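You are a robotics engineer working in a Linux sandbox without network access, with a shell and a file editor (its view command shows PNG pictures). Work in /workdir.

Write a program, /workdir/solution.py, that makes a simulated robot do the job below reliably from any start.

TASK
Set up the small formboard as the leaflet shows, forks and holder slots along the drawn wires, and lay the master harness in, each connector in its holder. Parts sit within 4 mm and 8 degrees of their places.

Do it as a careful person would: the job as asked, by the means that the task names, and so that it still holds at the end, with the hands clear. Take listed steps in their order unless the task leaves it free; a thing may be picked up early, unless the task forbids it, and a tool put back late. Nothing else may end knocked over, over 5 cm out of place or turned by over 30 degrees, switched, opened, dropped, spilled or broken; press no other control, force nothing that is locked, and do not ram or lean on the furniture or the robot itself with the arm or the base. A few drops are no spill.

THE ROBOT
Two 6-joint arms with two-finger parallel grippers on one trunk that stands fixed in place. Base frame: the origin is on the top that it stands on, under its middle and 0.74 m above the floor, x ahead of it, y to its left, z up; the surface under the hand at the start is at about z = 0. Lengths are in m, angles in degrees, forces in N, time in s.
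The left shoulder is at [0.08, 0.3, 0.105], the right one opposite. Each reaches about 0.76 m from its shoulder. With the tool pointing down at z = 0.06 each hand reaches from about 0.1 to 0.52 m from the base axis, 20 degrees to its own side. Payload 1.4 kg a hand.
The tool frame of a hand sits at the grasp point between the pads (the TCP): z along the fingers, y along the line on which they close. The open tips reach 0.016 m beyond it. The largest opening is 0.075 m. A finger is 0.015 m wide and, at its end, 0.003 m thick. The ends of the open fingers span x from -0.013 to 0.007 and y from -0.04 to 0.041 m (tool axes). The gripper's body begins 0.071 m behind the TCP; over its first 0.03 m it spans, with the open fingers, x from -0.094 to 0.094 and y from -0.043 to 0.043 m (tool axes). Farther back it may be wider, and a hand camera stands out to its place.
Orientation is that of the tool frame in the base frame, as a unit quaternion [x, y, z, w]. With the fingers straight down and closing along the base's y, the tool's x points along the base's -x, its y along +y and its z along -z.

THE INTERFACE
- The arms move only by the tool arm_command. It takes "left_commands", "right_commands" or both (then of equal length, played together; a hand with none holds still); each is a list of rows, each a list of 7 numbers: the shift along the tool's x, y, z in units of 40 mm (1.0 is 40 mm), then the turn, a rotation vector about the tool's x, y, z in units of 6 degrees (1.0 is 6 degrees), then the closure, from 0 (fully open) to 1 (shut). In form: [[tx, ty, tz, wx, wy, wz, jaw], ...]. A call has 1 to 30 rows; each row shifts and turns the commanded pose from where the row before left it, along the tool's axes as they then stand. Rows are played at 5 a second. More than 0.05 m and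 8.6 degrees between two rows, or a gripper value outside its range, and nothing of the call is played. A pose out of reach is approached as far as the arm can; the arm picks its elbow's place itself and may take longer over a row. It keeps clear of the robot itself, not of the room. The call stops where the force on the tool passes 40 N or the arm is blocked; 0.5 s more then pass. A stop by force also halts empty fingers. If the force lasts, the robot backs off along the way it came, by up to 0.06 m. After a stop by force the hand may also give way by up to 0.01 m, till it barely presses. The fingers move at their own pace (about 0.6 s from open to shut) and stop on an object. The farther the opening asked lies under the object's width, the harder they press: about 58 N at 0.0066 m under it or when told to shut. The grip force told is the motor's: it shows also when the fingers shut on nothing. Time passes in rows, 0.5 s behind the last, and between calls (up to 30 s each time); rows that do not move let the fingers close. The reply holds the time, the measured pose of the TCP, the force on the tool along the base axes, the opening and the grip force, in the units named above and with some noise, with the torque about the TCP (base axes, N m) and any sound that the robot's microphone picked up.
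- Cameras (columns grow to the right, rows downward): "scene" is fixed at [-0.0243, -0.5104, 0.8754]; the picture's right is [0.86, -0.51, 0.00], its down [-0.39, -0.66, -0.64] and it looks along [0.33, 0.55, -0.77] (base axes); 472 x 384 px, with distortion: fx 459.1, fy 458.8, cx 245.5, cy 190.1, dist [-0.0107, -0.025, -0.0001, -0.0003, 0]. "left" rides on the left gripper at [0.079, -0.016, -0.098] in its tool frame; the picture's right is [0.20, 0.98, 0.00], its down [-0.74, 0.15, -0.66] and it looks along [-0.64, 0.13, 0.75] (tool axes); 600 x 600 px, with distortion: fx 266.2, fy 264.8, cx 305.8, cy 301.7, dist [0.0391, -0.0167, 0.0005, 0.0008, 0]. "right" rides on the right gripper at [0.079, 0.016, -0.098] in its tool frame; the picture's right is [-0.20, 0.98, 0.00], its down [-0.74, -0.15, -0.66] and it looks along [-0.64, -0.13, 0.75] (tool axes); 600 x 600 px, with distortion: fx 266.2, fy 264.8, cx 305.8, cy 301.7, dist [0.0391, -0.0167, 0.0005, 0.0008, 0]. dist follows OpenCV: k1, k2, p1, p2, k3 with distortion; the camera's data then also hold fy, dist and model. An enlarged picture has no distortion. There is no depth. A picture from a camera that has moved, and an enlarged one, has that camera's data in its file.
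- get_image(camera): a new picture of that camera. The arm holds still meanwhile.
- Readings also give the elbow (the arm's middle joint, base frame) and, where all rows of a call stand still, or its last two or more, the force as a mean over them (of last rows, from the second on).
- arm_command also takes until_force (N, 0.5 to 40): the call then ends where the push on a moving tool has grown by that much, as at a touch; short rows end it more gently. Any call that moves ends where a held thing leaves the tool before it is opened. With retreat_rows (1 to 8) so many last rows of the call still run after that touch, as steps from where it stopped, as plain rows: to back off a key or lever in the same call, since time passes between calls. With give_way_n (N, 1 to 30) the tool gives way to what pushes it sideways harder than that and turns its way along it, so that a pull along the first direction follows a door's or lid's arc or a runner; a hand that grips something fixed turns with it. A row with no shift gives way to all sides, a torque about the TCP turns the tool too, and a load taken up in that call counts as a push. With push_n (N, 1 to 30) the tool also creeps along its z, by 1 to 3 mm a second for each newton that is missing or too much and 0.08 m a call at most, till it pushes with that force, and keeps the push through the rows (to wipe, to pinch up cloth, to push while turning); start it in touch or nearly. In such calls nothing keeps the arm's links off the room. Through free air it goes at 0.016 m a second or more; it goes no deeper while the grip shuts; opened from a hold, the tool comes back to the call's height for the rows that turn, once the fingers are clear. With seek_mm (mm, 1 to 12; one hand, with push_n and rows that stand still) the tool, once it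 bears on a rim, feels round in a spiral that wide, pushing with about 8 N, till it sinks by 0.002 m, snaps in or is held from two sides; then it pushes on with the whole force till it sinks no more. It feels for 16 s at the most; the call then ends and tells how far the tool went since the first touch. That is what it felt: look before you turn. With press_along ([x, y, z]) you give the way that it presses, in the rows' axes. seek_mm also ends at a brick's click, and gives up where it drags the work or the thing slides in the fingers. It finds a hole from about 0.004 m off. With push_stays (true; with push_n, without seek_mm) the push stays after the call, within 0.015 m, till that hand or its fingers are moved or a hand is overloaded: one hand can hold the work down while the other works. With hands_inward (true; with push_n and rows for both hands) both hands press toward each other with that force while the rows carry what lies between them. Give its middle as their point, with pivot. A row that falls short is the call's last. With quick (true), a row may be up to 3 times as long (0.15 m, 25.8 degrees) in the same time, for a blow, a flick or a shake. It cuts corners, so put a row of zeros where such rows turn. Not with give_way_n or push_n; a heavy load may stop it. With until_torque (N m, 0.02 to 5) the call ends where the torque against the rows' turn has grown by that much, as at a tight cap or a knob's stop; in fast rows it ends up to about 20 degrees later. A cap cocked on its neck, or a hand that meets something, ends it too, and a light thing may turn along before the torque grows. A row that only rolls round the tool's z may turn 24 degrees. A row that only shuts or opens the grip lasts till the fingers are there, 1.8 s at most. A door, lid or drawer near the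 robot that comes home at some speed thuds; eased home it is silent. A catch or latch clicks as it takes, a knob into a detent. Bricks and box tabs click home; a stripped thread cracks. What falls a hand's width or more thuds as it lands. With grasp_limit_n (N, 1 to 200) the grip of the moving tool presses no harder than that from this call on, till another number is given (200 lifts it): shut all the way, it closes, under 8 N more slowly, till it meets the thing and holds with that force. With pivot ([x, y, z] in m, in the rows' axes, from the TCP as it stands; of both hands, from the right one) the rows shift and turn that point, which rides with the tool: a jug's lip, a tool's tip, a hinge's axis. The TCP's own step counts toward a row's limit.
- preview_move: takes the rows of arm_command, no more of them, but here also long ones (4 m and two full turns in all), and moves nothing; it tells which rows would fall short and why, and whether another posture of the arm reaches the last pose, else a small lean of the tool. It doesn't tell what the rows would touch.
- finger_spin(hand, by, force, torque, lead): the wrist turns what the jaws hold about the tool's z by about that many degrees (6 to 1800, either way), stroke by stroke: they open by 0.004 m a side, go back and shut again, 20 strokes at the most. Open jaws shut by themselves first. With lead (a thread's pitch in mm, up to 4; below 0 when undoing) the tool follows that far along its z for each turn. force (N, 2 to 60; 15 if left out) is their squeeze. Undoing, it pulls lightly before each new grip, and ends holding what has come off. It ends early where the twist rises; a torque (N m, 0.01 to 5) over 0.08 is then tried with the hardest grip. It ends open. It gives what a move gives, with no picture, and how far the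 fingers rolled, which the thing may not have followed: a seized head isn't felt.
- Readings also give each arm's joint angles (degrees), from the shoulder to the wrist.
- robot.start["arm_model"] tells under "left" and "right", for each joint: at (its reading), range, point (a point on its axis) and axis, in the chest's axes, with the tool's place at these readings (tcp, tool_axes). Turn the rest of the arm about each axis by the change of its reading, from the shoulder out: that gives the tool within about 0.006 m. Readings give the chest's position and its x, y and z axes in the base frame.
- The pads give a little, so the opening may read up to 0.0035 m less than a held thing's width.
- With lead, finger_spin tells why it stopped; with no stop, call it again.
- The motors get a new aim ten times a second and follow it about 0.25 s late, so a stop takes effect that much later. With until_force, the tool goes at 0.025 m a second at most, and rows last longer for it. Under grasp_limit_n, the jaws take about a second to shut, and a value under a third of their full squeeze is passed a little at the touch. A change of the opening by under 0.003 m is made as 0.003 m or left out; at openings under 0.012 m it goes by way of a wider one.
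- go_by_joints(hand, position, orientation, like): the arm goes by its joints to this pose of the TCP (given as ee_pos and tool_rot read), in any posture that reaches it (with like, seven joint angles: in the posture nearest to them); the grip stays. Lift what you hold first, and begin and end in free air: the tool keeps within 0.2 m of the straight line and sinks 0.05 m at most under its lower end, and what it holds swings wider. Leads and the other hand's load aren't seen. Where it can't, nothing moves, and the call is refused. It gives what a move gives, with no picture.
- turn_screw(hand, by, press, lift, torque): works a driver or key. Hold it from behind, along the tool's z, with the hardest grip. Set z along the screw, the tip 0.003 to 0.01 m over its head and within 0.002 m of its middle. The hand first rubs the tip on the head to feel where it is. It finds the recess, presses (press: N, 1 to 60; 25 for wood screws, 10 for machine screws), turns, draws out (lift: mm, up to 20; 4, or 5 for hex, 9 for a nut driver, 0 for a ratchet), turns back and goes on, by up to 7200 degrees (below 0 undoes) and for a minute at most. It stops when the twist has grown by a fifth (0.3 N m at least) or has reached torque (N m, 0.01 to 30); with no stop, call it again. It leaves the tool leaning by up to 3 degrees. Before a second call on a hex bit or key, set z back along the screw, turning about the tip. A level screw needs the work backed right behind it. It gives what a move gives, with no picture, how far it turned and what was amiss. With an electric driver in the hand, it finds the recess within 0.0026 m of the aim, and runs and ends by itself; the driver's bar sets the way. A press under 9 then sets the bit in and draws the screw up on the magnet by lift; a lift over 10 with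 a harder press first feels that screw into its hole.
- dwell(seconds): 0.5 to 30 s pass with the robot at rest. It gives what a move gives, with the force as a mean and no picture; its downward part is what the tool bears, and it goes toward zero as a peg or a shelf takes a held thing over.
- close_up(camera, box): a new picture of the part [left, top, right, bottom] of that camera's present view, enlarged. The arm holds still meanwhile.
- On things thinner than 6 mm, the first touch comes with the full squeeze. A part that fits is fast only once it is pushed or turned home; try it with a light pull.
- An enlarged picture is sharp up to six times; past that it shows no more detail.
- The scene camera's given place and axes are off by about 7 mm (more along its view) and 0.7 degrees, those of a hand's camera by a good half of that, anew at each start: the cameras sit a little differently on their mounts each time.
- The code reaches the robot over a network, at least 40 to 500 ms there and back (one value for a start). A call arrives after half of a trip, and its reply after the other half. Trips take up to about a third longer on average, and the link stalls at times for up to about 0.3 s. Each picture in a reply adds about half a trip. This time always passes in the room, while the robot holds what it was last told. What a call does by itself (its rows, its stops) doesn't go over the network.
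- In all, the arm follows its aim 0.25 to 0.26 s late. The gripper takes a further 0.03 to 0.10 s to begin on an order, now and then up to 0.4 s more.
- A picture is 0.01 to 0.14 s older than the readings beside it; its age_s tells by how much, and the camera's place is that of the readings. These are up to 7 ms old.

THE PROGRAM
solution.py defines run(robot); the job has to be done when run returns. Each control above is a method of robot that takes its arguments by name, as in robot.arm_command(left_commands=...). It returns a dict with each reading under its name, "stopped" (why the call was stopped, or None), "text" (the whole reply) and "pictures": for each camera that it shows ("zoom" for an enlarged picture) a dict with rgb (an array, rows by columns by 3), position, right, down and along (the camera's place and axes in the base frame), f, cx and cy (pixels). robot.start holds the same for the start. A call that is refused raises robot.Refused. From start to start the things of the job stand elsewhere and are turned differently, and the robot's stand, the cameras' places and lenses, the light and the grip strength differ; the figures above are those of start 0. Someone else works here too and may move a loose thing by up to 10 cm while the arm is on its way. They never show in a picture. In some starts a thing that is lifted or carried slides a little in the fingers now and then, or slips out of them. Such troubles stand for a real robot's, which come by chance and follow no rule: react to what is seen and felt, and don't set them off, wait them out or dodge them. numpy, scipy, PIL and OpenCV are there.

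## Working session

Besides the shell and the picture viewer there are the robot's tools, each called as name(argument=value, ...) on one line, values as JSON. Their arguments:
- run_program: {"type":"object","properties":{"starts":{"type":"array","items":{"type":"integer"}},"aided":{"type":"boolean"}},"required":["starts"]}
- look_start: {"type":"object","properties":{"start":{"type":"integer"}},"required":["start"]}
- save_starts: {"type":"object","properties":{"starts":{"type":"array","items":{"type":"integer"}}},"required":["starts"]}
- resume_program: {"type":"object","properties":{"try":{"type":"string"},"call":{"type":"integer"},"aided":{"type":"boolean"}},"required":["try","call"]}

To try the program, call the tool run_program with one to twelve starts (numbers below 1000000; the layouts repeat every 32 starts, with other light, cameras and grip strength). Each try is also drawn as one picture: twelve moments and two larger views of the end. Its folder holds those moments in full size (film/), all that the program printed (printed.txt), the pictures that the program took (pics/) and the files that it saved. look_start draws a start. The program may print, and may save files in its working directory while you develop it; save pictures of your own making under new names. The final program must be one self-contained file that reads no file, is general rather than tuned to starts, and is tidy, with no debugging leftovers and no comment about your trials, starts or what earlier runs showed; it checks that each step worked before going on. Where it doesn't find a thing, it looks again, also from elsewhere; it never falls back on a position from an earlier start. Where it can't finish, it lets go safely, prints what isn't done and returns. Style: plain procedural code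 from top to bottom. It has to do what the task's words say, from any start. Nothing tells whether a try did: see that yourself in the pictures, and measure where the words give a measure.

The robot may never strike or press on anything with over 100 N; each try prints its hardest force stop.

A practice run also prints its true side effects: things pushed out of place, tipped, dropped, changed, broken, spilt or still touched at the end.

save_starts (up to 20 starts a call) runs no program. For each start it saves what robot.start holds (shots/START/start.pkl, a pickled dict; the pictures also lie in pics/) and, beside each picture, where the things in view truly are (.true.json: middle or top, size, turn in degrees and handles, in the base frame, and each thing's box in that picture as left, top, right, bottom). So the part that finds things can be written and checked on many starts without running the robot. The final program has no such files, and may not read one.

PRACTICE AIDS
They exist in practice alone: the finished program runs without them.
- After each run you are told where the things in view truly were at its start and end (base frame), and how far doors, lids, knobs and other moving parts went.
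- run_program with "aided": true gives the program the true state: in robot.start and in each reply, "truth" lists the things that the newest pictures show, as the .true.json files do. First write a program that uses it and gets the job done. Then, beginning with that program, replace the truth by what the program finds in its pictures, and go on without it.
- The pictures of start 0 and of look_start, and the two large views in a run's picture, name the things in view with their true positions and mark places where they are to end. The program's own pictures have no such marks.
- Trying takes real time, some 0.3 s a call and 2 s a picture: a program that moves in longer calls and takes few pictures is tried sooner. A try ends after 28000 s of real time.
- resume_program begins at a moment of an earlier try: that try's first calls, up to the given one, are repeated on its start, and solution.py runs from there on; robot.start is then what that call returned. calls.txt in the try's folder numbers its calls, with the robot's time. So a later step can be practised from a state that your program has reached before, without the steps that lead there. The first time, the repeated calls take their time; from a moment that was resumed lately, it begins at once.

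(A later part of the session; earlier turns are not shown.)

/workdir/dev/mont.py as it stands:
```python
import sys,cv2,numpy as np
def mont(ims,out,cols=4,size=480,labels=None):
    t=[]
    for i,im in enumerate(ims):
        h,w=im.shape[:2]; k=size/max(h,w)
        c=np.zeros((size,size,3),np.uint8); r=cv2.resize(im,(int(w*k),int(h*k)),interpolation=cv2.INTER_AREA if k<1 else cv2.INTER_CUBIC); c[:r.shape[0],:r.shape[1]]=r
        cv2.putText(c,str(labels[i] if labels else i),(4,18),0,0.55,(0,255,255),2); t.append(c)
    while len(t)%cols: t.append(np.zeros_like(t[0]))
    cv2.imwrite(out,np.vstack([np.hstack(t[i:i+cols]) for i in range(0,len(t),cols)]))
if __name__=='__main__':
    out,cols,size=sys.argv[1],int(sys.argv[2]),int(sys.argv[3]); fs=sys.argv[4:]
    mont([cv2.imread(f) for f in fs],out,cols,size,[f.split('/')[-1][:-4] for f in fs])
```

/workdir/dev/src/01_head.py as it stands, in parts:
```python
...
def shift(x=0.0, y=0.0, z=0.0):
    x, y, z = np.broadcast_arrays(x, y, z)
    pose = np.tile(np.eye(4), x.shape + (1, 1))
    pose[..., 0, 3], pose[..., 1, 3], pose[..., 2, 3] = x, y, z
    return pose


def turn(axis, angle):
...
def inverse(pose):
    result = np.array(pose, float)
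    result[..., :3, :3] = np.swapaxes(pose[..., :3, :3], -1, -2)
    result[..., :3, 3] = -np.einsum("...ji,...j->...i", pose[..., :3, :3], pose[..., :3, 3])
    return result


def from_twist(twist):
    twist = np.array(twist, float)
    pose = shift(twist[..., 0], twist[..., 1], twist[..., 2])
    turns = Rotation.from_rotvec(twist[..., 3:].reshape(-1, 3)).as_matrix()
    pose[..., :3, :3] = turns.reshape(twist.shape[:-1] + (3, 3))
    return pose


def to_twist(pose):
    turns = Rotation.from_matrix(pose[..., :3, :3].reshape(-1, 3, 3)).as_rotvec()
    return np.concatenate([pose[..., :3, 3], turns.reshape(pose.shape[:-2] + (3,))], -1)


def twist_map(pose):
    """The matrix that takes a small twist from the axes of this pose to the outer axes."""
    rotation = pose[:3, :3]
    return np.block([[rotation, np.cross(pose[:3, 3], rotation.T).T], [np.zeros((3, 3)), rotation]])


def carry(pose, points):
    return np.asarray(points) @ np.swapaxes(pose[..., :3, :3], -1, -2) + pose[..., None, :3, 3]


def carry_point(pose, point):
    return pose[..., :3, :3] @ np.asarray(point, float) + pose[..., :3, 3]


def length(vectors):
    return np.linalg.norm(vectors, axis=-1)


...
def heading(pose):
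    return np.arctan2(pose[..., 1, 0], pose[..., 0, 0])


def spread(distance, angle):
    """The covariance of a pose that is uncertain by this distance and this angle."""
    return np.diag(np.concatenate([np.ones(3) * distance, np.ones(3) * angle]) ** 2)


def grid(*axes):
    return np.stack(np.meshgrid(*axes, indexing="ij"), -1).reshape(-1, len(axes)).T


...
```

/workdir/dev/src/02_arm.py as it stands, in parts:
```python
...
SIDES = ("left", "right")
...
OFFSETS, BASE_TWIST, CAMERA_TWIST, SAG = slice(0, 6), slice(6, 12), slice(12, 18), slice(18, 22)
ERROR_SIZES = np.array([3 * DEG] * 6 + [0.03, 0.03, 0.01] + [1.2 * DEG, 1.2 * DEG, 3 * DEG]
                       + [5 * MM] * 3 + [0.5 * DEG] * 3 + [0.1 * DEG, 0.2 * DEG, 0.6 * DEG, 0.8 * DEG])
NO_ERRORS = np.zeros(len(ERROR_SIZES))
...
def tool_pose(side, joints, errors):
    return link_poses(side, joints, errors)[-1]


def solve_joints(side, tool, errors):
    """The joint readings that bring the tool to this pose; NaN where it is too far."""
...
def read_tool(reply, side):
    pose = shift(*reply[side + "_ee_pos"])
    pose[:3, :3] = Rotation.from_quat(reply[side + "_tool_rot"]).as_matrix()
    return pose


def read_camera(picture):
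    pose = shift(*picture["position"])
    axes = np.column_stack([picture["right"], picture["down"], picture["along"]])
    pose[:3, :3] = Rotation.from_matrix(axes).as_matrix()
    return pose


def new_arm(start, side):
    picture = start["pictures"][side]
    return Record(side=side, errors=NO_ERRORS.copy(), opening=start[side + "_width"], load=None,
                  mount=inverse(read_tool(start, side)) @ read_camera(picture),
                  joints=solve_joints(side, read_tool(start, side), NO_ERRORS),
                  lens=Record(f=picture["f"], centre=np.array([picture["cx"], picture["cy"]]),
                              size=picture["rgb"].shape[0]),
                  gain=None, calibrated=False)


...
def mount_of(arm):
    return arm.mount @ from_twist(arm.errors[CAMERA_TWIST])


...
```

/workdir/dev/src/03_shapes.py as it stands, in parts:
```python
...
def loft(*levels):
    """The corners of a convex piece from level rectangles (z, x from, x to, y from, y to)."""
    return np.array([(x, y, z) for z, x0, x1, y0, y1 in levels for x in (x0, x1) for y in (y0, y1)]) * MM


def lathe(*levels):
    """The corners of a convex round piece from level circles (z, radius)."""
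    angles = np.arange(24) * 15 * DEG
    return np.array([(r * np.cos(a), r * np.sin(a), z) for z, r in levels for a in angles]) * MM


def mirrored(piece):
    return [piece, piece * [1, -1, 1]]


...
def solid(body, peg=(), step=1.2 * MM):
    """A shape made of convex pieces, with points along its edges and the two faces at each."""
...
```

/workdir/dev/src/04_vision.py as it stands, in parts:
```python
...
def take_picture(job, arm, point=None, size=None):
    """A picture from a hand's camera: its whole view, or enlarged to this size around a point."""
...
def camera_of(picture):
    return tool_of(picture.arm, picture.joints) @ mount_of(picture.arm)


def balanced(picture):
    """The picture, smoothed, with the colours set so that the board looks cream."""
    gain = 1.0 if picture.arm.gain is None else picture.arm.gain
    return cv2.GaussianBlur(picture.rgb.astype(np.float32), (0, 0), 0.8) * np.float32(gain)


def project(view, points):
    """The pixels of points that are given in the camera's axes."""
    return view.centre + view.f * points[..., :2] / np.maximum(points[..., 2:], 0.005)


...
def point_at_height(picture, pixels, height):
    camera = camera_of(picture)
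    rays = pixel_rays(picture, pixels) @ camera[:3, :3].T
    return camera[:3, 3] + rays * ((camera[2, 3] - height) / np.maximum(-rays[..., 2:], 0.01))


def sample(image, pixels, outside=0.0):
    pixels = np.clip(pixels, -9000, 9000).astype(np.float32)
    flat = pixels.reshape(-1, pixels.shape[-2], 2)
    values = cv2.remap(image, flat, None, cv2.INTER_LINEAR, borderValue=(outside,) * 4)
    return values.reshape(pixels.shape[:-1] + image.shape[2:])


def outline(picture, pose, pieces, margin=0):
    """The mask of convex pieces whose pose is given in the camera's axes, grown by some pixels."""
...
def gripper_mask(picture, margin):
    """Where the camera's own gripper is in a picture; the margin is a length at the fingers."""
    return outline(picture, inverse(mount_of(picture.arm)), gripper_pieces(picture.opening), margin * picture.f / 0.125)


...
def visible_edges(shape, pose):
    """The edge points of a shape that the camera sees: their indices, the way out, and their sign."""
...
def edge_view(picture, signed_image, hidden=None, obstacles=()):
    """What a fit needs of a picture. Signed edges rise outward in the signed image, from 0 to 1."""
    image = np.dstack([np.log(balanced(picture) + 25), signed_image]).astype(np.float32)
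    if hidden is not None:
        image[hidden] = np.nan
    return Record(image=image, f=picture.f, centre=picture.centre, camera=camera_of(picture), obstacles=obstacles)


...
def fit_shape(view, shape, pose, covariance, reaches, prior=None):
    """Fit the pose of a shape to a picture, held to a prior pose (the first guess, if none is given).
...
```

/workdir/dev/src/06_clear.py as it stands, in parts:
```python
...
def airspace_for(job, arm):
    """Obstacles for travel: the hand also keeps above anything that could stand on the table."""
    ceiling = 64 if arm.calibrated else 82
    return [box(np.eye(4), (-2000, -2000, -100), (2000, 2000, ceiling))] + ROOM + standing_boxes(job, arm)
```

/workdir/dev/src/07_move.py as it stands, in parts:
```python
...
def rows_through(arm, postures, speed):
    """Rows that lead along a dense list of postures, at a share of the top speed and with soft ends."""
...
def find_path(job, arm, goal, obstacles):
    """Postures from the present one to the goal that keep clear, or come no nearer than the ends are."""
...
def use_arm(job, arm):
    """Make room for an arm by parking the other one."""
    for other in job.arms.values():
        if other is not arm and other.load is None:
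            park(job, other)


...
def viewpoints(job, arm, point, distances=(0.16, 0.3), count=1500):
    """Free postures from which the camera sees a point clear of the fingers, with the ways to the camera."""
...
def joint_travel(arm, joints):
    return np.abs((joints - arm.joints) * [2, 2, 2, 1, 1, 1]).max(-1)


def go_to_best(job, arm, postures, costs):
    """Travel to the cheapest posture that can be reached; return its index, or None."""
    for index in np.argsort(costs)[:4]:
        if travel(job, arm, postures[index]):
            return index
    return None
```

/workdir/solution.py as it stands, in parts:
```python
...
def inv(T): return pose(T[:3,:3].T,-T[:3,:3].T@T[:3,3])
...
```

View /workdir/dev/v/m.png

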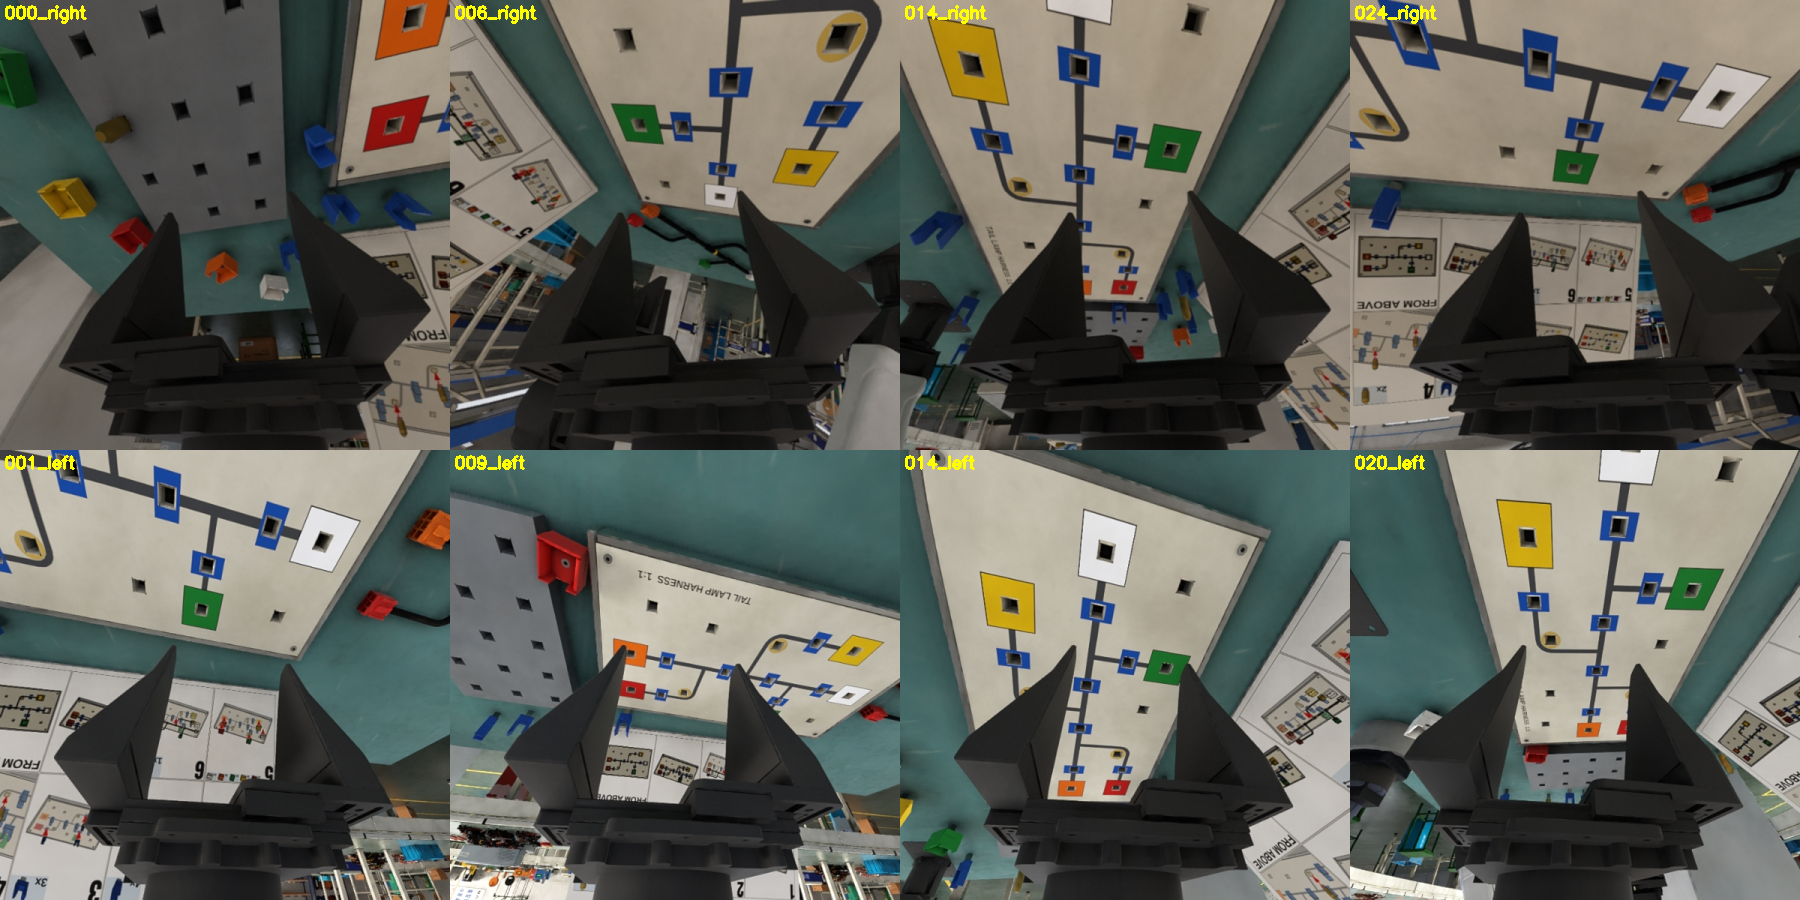

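```bash
cd /workdir/dev; cat > src/05_parts.py <<'E'


# ---------------------------------------------------------------- the parts

# A part has its origin at its shoulder, z up its body and its peg below; x runs along the wire.
PEG = loft((0, -5, 5, -5, 5), (-PEG_LENGTH, -5, 5, -5, 5))
PEG_BOX = ((-5, -5, -PEG_LENGTH), (5, 5, 0))


def fork_pieces(x=7.0, y=11.5, top=40.0, floor=14.0, wall=4.0, knee=30.0, rim=1.0):
    prong = loft((floor, -x, x, y - wall, y), (knee, -x, x, y - wall, y), (top, -x, x, y - rim, y))
    return [loft((0, -x, x, -y, y), (floor, -x, x, -y, y))] + mirrored(prong)


def post_pieces(radius=7.5, top=39.0, knee=30.0, crown=4.0):
    return [lathe((0, radius), (knee, radius), (top, crown))]


def holder_pieces(x=18.5, y=16.5, top=25.0, floor=7.0, wall=3.5, knee=19.0, rim=1.0, slot=7.0, flare=2.5):
    levels = [(floor, wall, slot), (knee, wall, slot), (top, rim, slot + flare)]
    return ([loft((0, -x, x, -y, y), (floor, -x, x, -y, y)), loft(*[(z, -x, w - x, -y, y) for z, w, _ in levels])]
            + mirrored(loft(*[(z, wall - x, x - wall, y - w, y) for z, w, _ in levels]))
            + mirrored(loft(*[(z, x - w, x, s, y) for z, w, s in levels])))


def part_kind(body, symmetry):
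    corners = np.vstack(body) / MM
    low, high = corners.min(0), corners.max(0)
    steps = [np.linspace(a + 3, b - 3, int((b - a) / 7) + 1) for a, b in zip(low, high)]
    balls = [(*point, 3.5) for point in grid(*steps).T] + [(0, 0, -4, 5.5), (0, 0, -9, 5.5)]
    return Record(shape=solid(body, [PEG]), size=(high - low) * MM, boxes=[(low, high), PEG_BOX],
                  balls=np.array(balls) * MM, symmetry=symmetry, middle=np.array([0, 0, high[2] / 2 * MM]))


KINDS = {"fork": part_kind(fork_pieces(), 2), "post": part_kind(post_pieces(), 4),
         **dict.fromkeys(HOLDERS, part_kind(holder_pieces(), 1))}
E
cat > src/08_calibrate.py <<'E'


# ---------------------------------------------------------------- calibrating on the board

MARK_HUES = {"red": (-15, 11), "orange": (14, 34), "yellow": (38, 62), "green": (95, 155), "fork": (205, 245)}
FLAT = [0, 1, 5]
VIEW_NOISE = spread(0.4 * MM, 0.1 * DEG)


def plate_view(job, picture, obstacles=()):
    """A picture made ready for fitting the board or the block, with all that stands before them left out."""
    hidden = gripper_mask(picture, 3 * MM if picture.arm.calibrated else 8 * MM)
    load = picture.arm.load
    if load is not None:
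        hidden |= outline(picture, inverse(mount_of(picture.arm)) @ load.in_hand, KINDS[load.kind].shape.pieces,
                          4 * MM * picture.f / 0.125)
    return edge_view(picture, np.log(balanced(picture).min(2) + 25) / 1.2, hidden, obstacles)


def colour_blobs(picture):
    """The kinds and the middle pixels of the patches that have the colour of a mark."""
    hue, saturation, value = cv2.split(cv2.cvtColor(balanced(picture), cv2.COLOR_RGB2HSV))
    vivid = (saturation > 0.5) & (value > 40) & ~gripper_mask(picture, 5 * MM)
    kinds, middles = [], []
    for kind, (low, high) in MARK_HUES.items():
        mask = (vivid & ((hue - low) % 360 < high - low)).astype(np.uint8)
        for contour in cv2.findContours(mask, cv2.RETR_EXTERNAL, cv2.CHAIN_APPROX_SIMPLE)[0]:
            moments = cv2.moments(cv2.convexHull(contour))
            if moments["m00"] > 60:
                kinds.append(kind)
                middles.append((moments["m10"] / moments["m00"], moments["m01"] / moments["m00"]))
    return np.array(kinds), np.array(middles)


def board_guesses(picture):
    """Poses of the board that put its marks on patches of their colours, the best first."""
    kinds, pixels = colour_blobs(picture)
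    if len(kinds) < 4:
        return []
    marks = np.array([(x, y, 0) for kind, x, y, _ in PLACES if kind in MARK_HUES]) * MM
    same = np.array([kinds == place[0] for place in PLACES if place[0] in MARK_HUES])
    spots = point_at_height(picture, pixels, BOARD_TOP * MM)
    poses = []
    for turned in turn(Z, np.arange(0, 360, 5) * DEG):
        poses += [shift(*(spots[blob] - carry_point(turned, marks[mark]))) @ turned for mark, blob in np.argwhere(same)]
    poses = np.array(poses)
    gaps = np.where(same, length(carry(poses, marks)[:, :, None] - spots), 1).min(2)
    poses = poses[np.argsort(-np.exp(-(gaps / 0.018) ** 2).sum(1))[:25]]
    to_camera, stiffness, rated = inverse(camera_of(picture)), np.linalg.inv(spread(0.02, 5 * DEG)), []
    nudges = from_twist(np.vstack([np.zeros(6), 1e-5 * np.eye(6)]))
    for first in poses:
        pose = first
        for scale in (30, 20, 12, 8, 5):
            seen = project(picture, carry(to_camera @ pose @ nudges, marks))
            distance = np.where(same, length(seen[0][:, None] - pixels), 1e4)
            miss = (pixels[distance.argmin(1)] - seen[0]).ravel()
            weight = np.exp(-(distance.min(1) / scale) ** 2)
            jacobian = (seen[1:] - seen[0]).reshape(6, -1).T / 1e-5
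            weighted = jacobian.T * np.repeat(weight, 2) / 4
            pull = weighted @ miss + stiffness @ to_twist(inverse(pose) @ first)
            pose = pose @ from_twist(np.linalg.solve(weighted @ jacobian + stiffness, pull))
        rated.append((weight.sum(), pose))
    return [pose for score, pose in sorted(rated, key=lambda pair: -pair[0])[:3] if score > 3]


def find_board(job, picture):
    """Fit the board in a picture without relying on where it is thought to be."""
    view = plate_view(job, picture)
    for guess in board_guesses(picture):
        fit = fit_shape(view, BOARD, guess, spread(0.02, 5 * DEG), (7, 5, 4, 3, 2, 2))
        if fit is not None and fit.match > 0.6 and fit.count > 150:
            return fit
    return None


def set_colours(job, arm, picture):
    """Set the gains of a camera from the bare parts of the board."""
    bare = np.array([(x, y, 0) for x in range(-170, 171, 10) for y in (-25, 22, 100)]) * MM
    pixels = project(picture, carry(inverse(camera_of(picture)) @ job.board, bare))
    colours = sample(np.where(gripper_mask(picture, 8 * MM)[..., None], np.nan, picture.rgb).astype(np.float32),
                     pixels[None], np.nan)[0]
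    return colours[np.isfinite(colours).all(1)]


def add_sighting(job, picture, plate, fit):
    """Keep how a camera saw the board or the block, for calibration."""
    local = inverse(camera_of(picture)) @ fit.pose
    to_plate = twist_map(inverse(local) @ shift(z=0.15))
    covariance = np.linalg.inv(fit.information / 4 + np.linalg.inv(spread(0.05, 10 * DEG)))
    covariance = covariance + to_plate @ VIEW_NOISE @ to_plate.T
    job.sightings.append(Record(arm=picture.arm, joints=picture.joints, plate=plate, from_plate=inverse(local),
                                whiten=np.linalg.inv(np.linalg.cholesky(covariance))))


def camera_jacobian(arm, joints):
    """How the camera's pose, in its own axes, changes with each of the arm's errors."""
    errors = arm.errors + np.vstack([NO_ERRORS, 1e-6 * np.eye(len(NO_ERRORS))])
    cameras = tool_pose(arm.side, joints[:, None], errors) @ arm.mount @ from_twist(errors[:, CAMERA_TWIST])
    return cameras[:, 0], np.swapaxes(to_twist(inverse(cameras[:, :1]) @ cameras[:, 1:]), 1, 2) / 1e-6


def calibrate(job):
    """Find the errors of both arms and the poses of the board and the block that best explain all sightings."""
    count = len(NO_ERRORS)
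    spans = {"left": np.s_[:count], "right": np.s_[count:2 * count], "board": np.s_[-6:-3], "block": np.s_[-3:]}
    stiffness = 1 / np.concatenate([ERROR_SIZES, ERROR_SIZES, np.ones(6)]) ** 2
    for _ in range(4):
        normal = np.diag(stiffness)
        pull = -stiffness * np.concatenate([job.arms["left"].errors, job.arms["right"].errors, np.zeros(6)])
        for arm in job.arms.values():
            sightings = [sighting for sighting in job.sightings if sighting.arm is arm]
            if not sightings:
                continue
            cameras, slopes = camera_jacobian(arm, np.array([sighting.joints for sighting in sightings]))
            for sighting, camera, slope in zip(sightings, cameras, slopes):
                local = inverse(camera) @ getattr(job, sighting.plate)
                miss = sighting.whiten @ to_twist(sighting.from_plate @ local)
                jacobian = np.zeros((6, len(stiffness)))
                jacobian[:, spans[arm.side]] = -sighting.whiten @ twist_map(inverse(local)) @ slope
                jacobian[:, spans[sighting.plate]] = sighting.whiten[:, FLAT]
                sighting.miss = length(miss)
                weight = 1 / np.sqrt(1 + miss @ miss / 16)
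                normal += weight * jacobian.T @ jacobian
                pull -= weight * jacobian.T @ miss
        step = np.linalg.solve(normal, pull)
        for side, arm in job.arms.items():
            arm.errors = arm.errors + step[spans[side]]
            arm.doubt = np.linalg.inv(normal)[spans[side], spans[side]]
        for plate in ("board", "block"):
            if getattr(job, plate) is not None:
                x, y, angle = step[spans[plate]]
                setattr(job, plate, getattr(job, plate) @ shift(x, y) @ turn(Z, angle))


def laid_flat(pose, height):
    return shift(pose[0, 3], pose[1, 3], height) @ turn(Z, heading(pose))


def calibrate_arm(job, arm):
    """Look at the board from the postures that tell most about the arm; return whether that worked."""
    use_arm(job, arm)
    colours = []
    for attempt in range(24):
        spot = [0.33, job.random.uniform(-0.1, 0.3), 0] if job.board is None else carry_point(
            job.board, [job.random.uniform(-0.15, 0.15), job.random.uniform(-0.05, 0.05), 0])
        postures, _ = viewpoints(job, arm, np.array(spot), (0.14, 0.32) if colours else (0.25, 0.34), 800)
        if len(postures) == 0:
            continue
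        slopes = camera_jacobian(arm, postures)[1]
        news = np.linalg.slogdet(VIEW_NOISE + slopes @ arm.doubt @ np.swapaxes(slopes, 1, 2))[1]
        if go_to_best(job, arm, postures, 0.3 * joint_travel(arm, postures) - news) is None:
            continue
        picture = take_picture(job, arm)
        fit = find_board(job, picture)
        if fit is None:
            continue
        if job.board is None:
            job.board = laid_flat(fit.pose, BOARD_TOP * MM)
        add_sighting(job, picture, "board", fit)
        calibrate(job)
        job.pictures.append(picture)
        colours.append(set_colours(job, arm, picture))
        if len(colours) == 10:
            break
    arm.calibrated = len(colours) >= 6
    if arm.calibrated:
        arm.gain = CREAM / np.median(np.vstack(colours), 0)
    return arm.calibrated
E
python3 - <<'E'
import re
p='/workdir/dev/src/02_arm.py'
s=open(p).read()
s=s.replace("gain=None, calibrated=False)","doubt=np.diag(ERROR_SIZES ** 2), gain=None, calibrated=False)")
open(p,'w').write(s)
E
cat > src/19_main.py <<'E'


# ---------------------------------------------------------------- the job

def new_job(robot):
    return Record(robot=robot, reply=robot.start, arms={side: new_arm(robot.start, side) for side in SIDES},
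                  random=np.random.default_rng(0), board=None, block=None, leaflet=None,
                  things=[], sightings=[], pictures=[])


def run(robot):
    job = new_job(robot)
    for arm in job.arms.values():
        if not calibrate_arm(job, arm):
            print("Nothing is done: the board wasn't found.")
            return
E
cat > build.py <<'E'
"""build.py [tail]  -> solution.py (with dev tail if given); always writes dev/sol.py"""
import glob,sys
src=''.join(open(f).read() for f in sorted(glob.glob('/workdir/dev/src/*.py')))
open('/workdir/dev/sol.py','w').write(src)
if len(sys.argv)>1:
    if sys.argv[1]!='final':
        src+='\n\n'+open('/workdir/dev/rec.py').read()+'\n\n'+open('/workdir/dev/tails/'+sys.argv[1]+'.py').read()
    open('/workdir/solution.py','w').write(src)
E
mkdir -p tails; cat > rec.py <<'E'
# ---- dev only: recording and replay
import pickle, os, time, sys, json, glob, traceback
class Recorder:
    def __init__(self, robot):
        self.robot=robot; self.start=robot.start; self.Refused=robot.Refused; self.n=0; self.truth=robot.start.get('truth')
        self.f=open('rec.pkl','wb'); pickle.dump(dict(robot.start),self.f); self.t=0; self.cpu=time.process_time()
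    def __getattr__(self,name):
        def call(**k):
            self.n+=1
            try: r=getattr(self.robot,name)(**k)
            except self.Refused as e:
                pickle.dump((name,k,str(e)),self.f); self.f.flush(); raise
            light=dict(r); self.t=r.get('t',self.t)
            if r.get('truth') is not None: self.truth=r['truth']
            light['pictures']={c:{**p,'rgb':None} for c,p in r.get('pictures',{}).items()}
            pickle.dump((name,k,light),self.f); self.f.flush()
            return r
        return call
class EndOfLog(BaseException): pass
class Replay:
    class Refused(Exception): pass
    def __init__(self,folder,strict=False,stop=None):
        self.folder=folder; self.log=[]; self.n=0; self.t=0; self.strict=strict; self.stop=stop; self.drift=False
        with open(folder+'/rec.pkl','rb') as f:
            self.start=pickle.load(f)
            while True:
                try: self.log.append(pickle.load(f))
                except Exception: break
        self.truth=self.start.get('truth')
    def reply(self,n):
        r=self.log[n-1][2]
        if isinstance(r,str): raise self.Refused(r)
        r=dict(r); r['pictures']={c:{**p,'rgb':cv2.imread(f'{self.folder}/pics/{n:03d}_{c}.png')[...,::-1].copy()} for c,p in r['pictures'].items()}
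        return r
    def __getattr__(self,name):
        def call(**k):
            if self.n>=len(self.log) or self.n==self.stop: raise EndOfLog()
            self.n+=1; nm,kk,r=self.log[self.n-1]
            if nm!=name or set(kk)!=set(k): print('replay diverged at',self.n,nm,name); raise EndOfLog()
            if kk!=k and not self.drift: self.drift=True; print('replay: arguments differ from call',self.n)
            r=self.reply(self.n); self.t=r.get('t',self.t)
            if r.get('truth') is not None: self.truth=r['truth']
            return r
        return call
def save_job(job,name):
    robot=job.robot; job.robot=None; pickle.dump(job,open(name,'wb')); job.robot=robot
def say(job,*a):
    print(f'[{job.robot.n} {job.robot.t:.0f}s]',*a,flush=True)
def mmdeg(T):
    t=to_twist(T); return np.r_[t[:3]*1000,t[3:]/DEG].round(1).tolist()
E
cat > tails/cal.py <<'E'
def run(robot):
    job=new_job(Recorder(robot))
    for arm in job.arms.values():
        ok=calibrate_arm(job,arm)
        say(job,arm.side,ok,len(job.sightings),np.round([s.miss for s in job.sightings if s.arm is arm],1),arm.gain)
        print(np.round(arm.errors[:6]/DEG,1),np.round(arm.errors[6:9]*1000,1),np.round(arm.errors[9:12]/DEG,1),np.round(arm.errors[12:15]*1000,1),np.round(arm.errors[15:]/DEG,2))
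    print(mmdeg(job.board),time.process_time())
    save_job(job,'job.pkl')
E
python3 build.py cal; cat > /tmp/t.py <<'E'
import sys; sys.path.insert(0,'/workdir/dev')
import time,pickle
t=time.time()
from sol import *
print('import',time.time()-t)
L=pickle.load(open('/workdir/runs/007_start42/log.pkl','rb'))
st=pickle.load(open('/workdir/shots/10/start.pkl','rb'))
job=new_job(Record(start=st))
for l in L[:70:5]:
    if l['tag']!='cal': continue
    p=l['pic']; arm=job.arms[l['side']]
    K=np.array([[p['f'],0,p['cx']],[0,p['fy'],p['cy']],[0,0,1]]); K2=np.array([[260,0,300],[0,260,300],[0,0,1.]])
    rgb=cv2.undistort(p['rgb'],K,np.array(p['dist']),None,K2)
    arm.mount=inverse(read_tool(l['r'],arm.side))@read_camera(p)
    pic=Record(arm=arm,joints=solve_joints(arm.side,read_tool(l['r'],arm.side),NO_ERRORS),opening=0.075,rgb=rgb,f=260,centre=np.array([300,300.]))
    t=time.time(); fit=find_board(job,pic)
    print(l['side'],None if fit is None else (fit.match.round(2),fit.count.round(),(to_twist(fit.pose)*[1000,1000,1000,57.3,57.3,57.3]).round(1)),round(time.time()-t,2))
arm=job.arms['left']
t=time.time(); P,_=viewpoints(job,arm,np.array([0.33,0.1,0]),(0.25,0.34),800); print(len(P),time.time()-t)
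t=time.time(); p=find_path(job,arm,P[0],airspace_for(job,arm)); print(len(p),time.time()-t, len(rows_through(arm,p,1)))
E
python3 /tmp/t.py
```

```text
import 0.6061458587646484
right (np.float64(0.9), np.float64(547.0), array([325.4,  11.2,  39.1,   2.9,   2.5, -89.5])) 0.16
right (np.float64(0.88), np.float64(716.0), array([323.8,  11.8,  39.2,   3. ,   1.8, -89.1])) 0.22
right (np.float64(0.83), np.float64(853.0), array([315.2,  15.1,  30.5,   1.3,   3.3, -89.4])) 0.3
right (np.float64(0.87), np.float64(753.0), array([320.1,  14. ,  35.6,   2.4,   2.8, -89.3])) 0.18
right (np.float64(0.89), np.float64(758.0), array([321.2,  17.2,  36.6,   2.4,   2.7, -89.4])) 0.18
right (np.float64(0.89), np.float64(399.0), array([320. ,  13.9,  38. ,   2.2,   1.8, -89.2])) 0.15
right None 0.16
right (np.float64(0.83), np.float64(739.0), array([316.1,  15.3,  33.6,   1.8,   3. , -89.3])) 0.25
left None 0.23
left (np.float64(0.8), np.float64(585.0), array([328. ,  12.2,  18.7,  -3.9,   3.4, -86.6])) 0.25
left None 0.23
left (np.float64(0.86), np.float64(773.0), array([329.7,  23.5,   9.9,  -3. ,   4.4, -86.3])) 0.22
210 0.023529529571533203
30 0.0061070919036865234 9
```

run_program(starts=[19,18,23], aided=true)

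```text
start 19: the program ran to its end; ended at 136 s after 61 calls; force stops 0; side effects: none; picture: runs/008_start19/film.png
truly, at the start (base frame, m): routing fork middle [0.174, 0.128, 0.027], turned -9.0 degrees; routing fork middle [0.393, -0.271, 0.007], turned 48.0 degrees; routing fork middle [0.535, -0.078, 0.027], turned -1.0 degrees; routing fork middle [0.344, -0.259, 0.007], turned 89.0 degrees; routing fork middle [0.167, -0.147, 0.012], turned 83.0 degrees; routing fork middle [0.038, -0.15, 0.027], turned -90.0 degrees; corner post middle [0.49, -0.282, 0.027], turned 24.0 degrees; connector holder middle [0.126, -0.107, 0.02], turned -90.0 degrees; connector holder middle [0.288, -0.329, 0.02], turned 173.0 degrees; connector holder middle [0.12, 0.013, 0.02], turned 165.0 degrees; connector holder middle [0.488, 0.118, 0.02], turned -11.0 degrees; connector holder middle [0.577, -0.193, 0.02], turned -140.0 degrees; master harness middle [0.376, 0.632, 0.009], turned 142.0 degrees; fixture block middle [0.35, -0.135, 0.011], turned -90.0 degrees; leaflet middle [0.629, 0.2, 0.133], turned -90.0 degrees
truly, at the end (base frame, m): routing fork middle [0.174, 0.128, 0.027], turned -9.0 degrees; routing fork middle [0.483, 0.008, 0.027], turned 154.0 degrees; routing fork middle [0.393, -0.271, 0.007], turned 48.0 degrees; routing fork middle [0.535, -0.078, 0.027], turned -1.0 degrees; routing fork middle [0.344, -0.259, 0.007], turned 89.0 degrees; routing fork middle [0.167, -0.147, 0.012], turned 83.0 degrees; routing fork middle [0.038, -0.15, 0.027], turned -90.0 degrees; corner post middle [0.594, -0.126, 0.027], turned 71.0 degrees; corner post middle [0.49, -0.282, 0.027], turned 24.0 degrees; connector holder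 middle [0.126, -0.107, 0.02], turned -90.0 degrees; connector holder middle [0.288, -0.329, 0.02], turned 173.0 degrees; connector holder middle [0.12, 0.013, 0.02], turned 165.0 degrees; connector holder middle [0.488, 0.118, 0.02], turned -11.0 degrees; connector holder middle [0.577, -0.193, 0.02], turned -140.0 degrees; master harness middle [0.376, 0.632, 0.009], turned 142.0 degrees; fixture block middle [0.35, -0.135, 0.011], turned -90.0 degrees
[26 56s] left True 10 [1.8 1.1 0.9 0.9 1.7 0.9 0.9 1.2 1.1 1.3] [0.95687756 0.98105858 1.00238236]
[ 0.   0.1 -0.9 -0.3 -0.5 -1.1] [ 0.  -0.  -6.4] [ 0.1 -1.4  0. ] [-0.3  1.4 -3.8] [ 0.18 -0.1  -0.12  0.1   0.22  0.42  0.63]
[61 136s] right True 20 [0.8 0.6 2.7 2.6 3.1 1.6 2.3 1.  2.5 1.5] [1.11800671 1.11036583 1.0934541 ]
[-0.3  0.4  0.2  0.9 -2.8 -1.3] [ 3.  -0.9 -9.1] [-0.3 -1.3 -0.3] [0.1 1.6 2.1] [ 0.26 -0.22 -0.24  0.04 -0.07  0.35  0.81]
[328.5, 201.3, 22.0, 0.0, 0.0, -89.7] 8.750401942

start 18: the program ran to its end; ended at 155 s after 60 calls; force stops 0; side effects: none; picture: runs/008_start18/film.png
truly, at the start (base frame, m): routing fork middle [0.132, -0.087, 0.027], turned 102.0 degrees; routing fork middle [0.374, -0.423, 0.027], turned 45.0 degrees; routing fork middle [0.167, -0.269, 0.027], turned 32.0 degrees; routing fork middle [0.5, -0.102, 0.027], turned 109.0 degrees; routing fork middle [0.425, -0.412, 0.007], turned 138.0 degrees; routing fork middle [0.625, -0.199, 0.027], turned -26.0 degrees; routing fork middle [0.328, -0.433, 0.027], turned -159.0 degrees; corner post middle [0.162, -0.212, 0.027], turned 124.0 degrees; connector holder middle [0.481, -0.424, 0.02], turned 43.0 degrees; connector holder middle [0.374, -0.181, 0.017], turned -92.0 degrees; connector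 holder middle [0.225, -0.431, 0.02], turned 52.0 degrees; connector holder middle [0.61, -0.315, 0.02], turned -71.0 degrees; connector holder middle [0.559, -0.23, 0.02], turned -102.0 degrees; master harness middle [0.355, 0.455, 0.009], turned -164.0 degrees; leaflet middle [0.629, 0.05, 0.133], turned -90.0 degrees; fixture block middle [0.35, -0.285, 0.011], turned -90.0 degrees
truly, at the end (base frame, m): routing fork middle [0.132, -0.087, 0.027], turned 102.0 degrees; routing fork middle [0.374, -0.423, 0.027], turned 45.0 degrees; routing fork middle [0.167, -0.269, 0.027], turned 32.0 degrees; routing fork middle [0.5, -0.102, 0.027], turned 109.0 degrees; routing fork middle [0.425, -0.412, 0.007], turned 138.0 degrees; routing fork middle [0.625, -0.199, 0.027], turned -26.0 degrees; routing fork middle [0.328, -0.433, 0.027], turned -159.0 degrees; corner post middle [0.489, -0.007, 0.027], turned 111.0 degrees; corner post middle [0.162, -0.212, 0.027], turned 124.0 degrees; connector holder middle [0.481, -0.424, 0.02], turned 43.0 degrees; connector holder middle [0.374, -0.181, 0.017], turned -92.0 degrees; connector holder middle [0.225, -0.431, 0.02], turned 52.0 degrees; connector holder middle [0.61, -0.315, 0.02], turned -71.0 degrees; connector holder middle [0.559, -0.23, 0.02], turned -102.0 degrees; master harness middle [0.355, 0.455, 0.009], turned -164.0 degrees; fixture block middle [0.35, -0.285, 0.011], turned -90.0 degrees
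[29 67s] left True 10 [0.6 1.4 1.5 2.1 1.9 1.4 1.6 1.3 1.7 1.8] [0.90754735 0.93399922 0.95176878]
[-0.  -0.  -1.2  2.7 -1.3 -0. ] [-0.  -0.  -9.2] [ 0.2 -0.9 -0. ] [-0.2  1.7  3.5] [-0.17 -0.11 -0.1   0.04  0.26  0.17  0.49]
[60 154s] right True 20 [ 0.6  1.7  0.7 16.6  1.8  0.9  1.6  3.1  0.8  0.8] [1.21271808 1.26498265 1.28273354]
[ 0.4  0.4  0.5 -2.7 -0.8  1.9] [-5.4 -2.4 -4.1] [-0.5 -1.2  0.4] [-3.4  0.2  4.5] [-0.05 -0.13  0.06  0.03 -0.01  0.03 -0.02]
[328.1, 55.9, 22.0, 0.0, 0.0, -89.1] 8.798242857

start 23: the program ran to its end; ended at 120 s after 48 calls; force stops 0; side effects: none; picture: runs/008_start23/film.png
truly, at the start (base frame, m): routing fork middle [0.435, 0.031, 0.027], turned 161.0 degrees; routing fork middle [0.32, -0.285, 0.027], turned 120.0 degrees; routing fork middle [0.375, -0.258, 0.027], turned -26.0 degrees; routing fork middle [0.217, -0.014, 0.027], turned 104.0 degrees; routing fork middle [0.07, -0.171, 0.027], turned -122.0 degrees; routing fork middle [0.047, 0.171, 0.027], turned 146.0 degrees; corner post middle [0.102, -0.038, 0.027], turned -81.0 degrees; corner post middle [0.367, -0.331, 0.027], turned -121.0 degrees; connector holder middle [0.426, 0.171, 0.02], turned -113.0 degrees; connector holder middle [0.466, -0.088, 0.02], turned -62.0 degrees; connector holder middle [0.231, -0.294, 0.02], turned -98.0 degrees; connector holder middle [0.398, -0.029, 0.016], turned -174.0 degrees; connector holder middle [0.489, -0.191, 0.02], turned 34.0 degrees; master harness middle [0.201, 0.548, 0.009], turned -10.0 degrees; fixture block middle [0.3, -0.135, 0.011], turned -90.0 degrees; leaflet middle [0.59, 0.168, 0.133], turned -90.0 degrees
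truly, at the end (base frame, m): routing fork middle [0.435, 0.031, 0.027], turned 161.0 degrees; routing fork middle [0.32, -0.285, 0.027], turned 120.0 degrees; routing fork middle [0.177, -0.265, 0.027], turned -98.0 degrees; routing fork middle [0.375, -0.258, 0.027], turned -26.0 degrees; routing fork middle [0.217, -0.014, 0.027], turned 104.0 degrees; routing fork middle [0.07, -0.171, 0.027], turned -122.0 degrees; routing fork middle [0.047, 0.171, 0.027], turned 146.0 degrees; corner post middle [0.102, -0.038, 0.027], turned -81.0 degrees; corner post middle [0.367, -0.331, 0.027], turned -121.0 degrees; connector holder middle [0.426, 0.171, 0.02], turned -113.0 degrees; connector holder middle [0.466, -0.088, 0.02], turned -62.0 degrees; connector holder middle [0.231, -0.294, 0.02], turned -98.0 degrees; connector holder middle [0.398, -0.029, 0.016], turned -174.0 degrees; connector holder middle [0.489, -0.191, 0.02], turned 34.0 degrees; master harness middle [0.201, 0.548, 0.009], turned -10.0 degrees; fixture block middle [0.3, -0.135, 0.011], turned -90.0 degrees
[26 68s] left True 10 [1.8 1.4 2.3 1.9 1.1 1.5 1.6 2.5 1.9 1.4] [1.08716424 1.09861261 1.02617599]
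[ 0.  -0.1 -0.9  3.3  0.9  2.6] [ 0.   0.  -8.1] [ 0.3 -0.9  0. ] [-1.9  1.9  5.1] [ 0.16 -0.07  0.08  0.11  0.22  0.47  1.13]
[48 120s] right True 20 [0.8 1.4 1.1 0.7 1.1 0.6 1.  1.1 0.8 0.8] [1.16481372 1.11075415 1.02459871]
[ 0.5 -0.3 -0.5 -3.2  0.3  0.2] [-9.5  0.7 -7.3] [-0.3 -0.6  0.5] [-0.   1.2  8.4] [ 0.03 -0.15 -0.11  0.05  0.01  0.19  0.36]
[278.2, 203.1, 22.0, 0.0, 0.0, -89.3] 8.282649164
```

```bash
cd /workdir/dev; cat > dbg.py <<'E'
import sys; sys.path.insert(0,'/workdir/dev')
src=open('/workdir/dev/sol.py').read()+open('/workdir/dev/rec.py').read()
exec(compile(src,'/workdir/dev/solrec.py','exec'))
open('/workdir/dev/solrec.py','w').write(src)
from mont import mont
np.set_printoptions(suppress=True,linewidth=200)
def load_job(f): return pickle.load(open(f,'rb'))
def draw_fit(picture,fit,im=None,k=1):
    im=picture.rgb[...,::-1].copy() if im is None else im
    if fit is None: return im
    for p,m in zip(fit.edges.pixels,fit.edges.matched):
        cv2.circle(im,(int(p[0]*8),int(p[1]*8)),8*k,(0,255,0) if m>0.4 else (255,0,255),-1,cv2.LINE_AA,3)
    return im
def draw_shape(picture,shape,pose,im=None,col=(0,255,255),k=1):
    im=picture.rgb[...,::-1].copy() if im is None else im
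    local=inverse(camera_of(picture))@pose
    idx,_,_=visible_edges(shape,local); P=carry(local,shape.points[idx]); P=P[P[:,2]>0.02]
    for p in np.clip(project(picture,P),-999,1999): cv2.circle(im,(int(p[0]*8),int(p[1]*8)),6*k,col,-1,cv2.LINE_AA,3)
    return im
def show(ims,cols=4,size=450,labels=None,out='/workdir/dev/v/m.png'): mont(ims,out,cols,size,labels)
E
cat > /tmp/t.py <<'E'
exec(open('/workdir/dev/dbg.py').read())
job=load_job('/workdir/runs/008_start18/job.pkl')
ims=[]
for i in (13,10,11,12,14,15,16,17):
    p=job.pictures[i]; fit=find_board(job,p); im=draw_fit(p,fit)
    print(i,np.round(p.joints/DEG),fit.match,fit.count,mmdeg(inverse(job.board)@fit.pose))
    v=plate_view(job,p); g=job.board@shift(0.335,0.021,-0.001)@turn(Z,90*DEG)
    f=fit_shape(v,BLOCK,g,spread(0.01,2*DEG),(12,8,5,3,2,2))
    if f is not None: print('   block',f.match.round(2),f.count.round(),mmdeg(f.pose)); im=draw_fit(p,f,im)
    ims.append(im)
show(ims)
E
python3 /tmp/t.py; sed -n 36,44p /workdir/runs/008_start18/calls.txt | cut -c1-200
```

```text
13 [ 70. -10. 111.  42.   5. -40.] 0.6214919512227685 499.0580368318831 [9.6, -8.2, 10.6, -0.2, -1.5, -0.4]
10 [ 35.  35.  51.  79. -19. -66.] 0.8657407731766356 725.4907679220206 [-0.3, 0.0, 0.1, 0.0, 0.1, 0.0]
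11 [ 83. -14. 110.  65.  45.  59.] 0.878929144285394 1105.6928635110257 [-0.2, 0.2, -0.6, 0.2, 0.1, 0.1]
   block 0.93 416.0 [351.8, -277.6, 16.9, -0.0, 0.1, 0.8]
12 [ 17. -11. 114.  53. -21.  80.] 0.9128397611997658 691.0196992282227 [-0.2, 0.0, 0.1, -0.2, -0.0, 0.0]
   block 0.91 289.0 [353.2, -277.9, 17.7, -0.2, 0.1, 0.9]
14 [ 80.  28.  71.  81.  20. -93.] 0.8593155515125244 705.4980677917825 [-0.6, 0.3, 0.4, -0.0, -0.1, 0.2]
15 [ -2.  -2. 119.  52. -39.  57.] 0.9232849615884305 600.1352250324799 [0.3, 0.2, 0.2, -0.2, 0.1, 0.1]
   block 0.94 372.0 [353.5, -278.5, 17.7, -0.2, 0.2, 0.9]
16 [  20.   23.   81.   80.  -54. -101.] 0.8646358717338147 912.1908446791746 [0.1, -0.5, -0.0, -0.2, -0.1, 0.0]
17 [72. 34. 66. 45. 22.  3.] 0.8128842697995607 434.893084342765 [0.4, 1.1, -1.0, 0.1, 0.3, -0.1]
36 88.6 s close_up
37 95.9 s arm_command
38 98.3 s arm_command
39 98.6 s close_up
40 105.5 s arm_command
41 105.8 s close_up
42 110.1 s arm_command
43 110.4 s close_up
44 117.6 s arm_command
```

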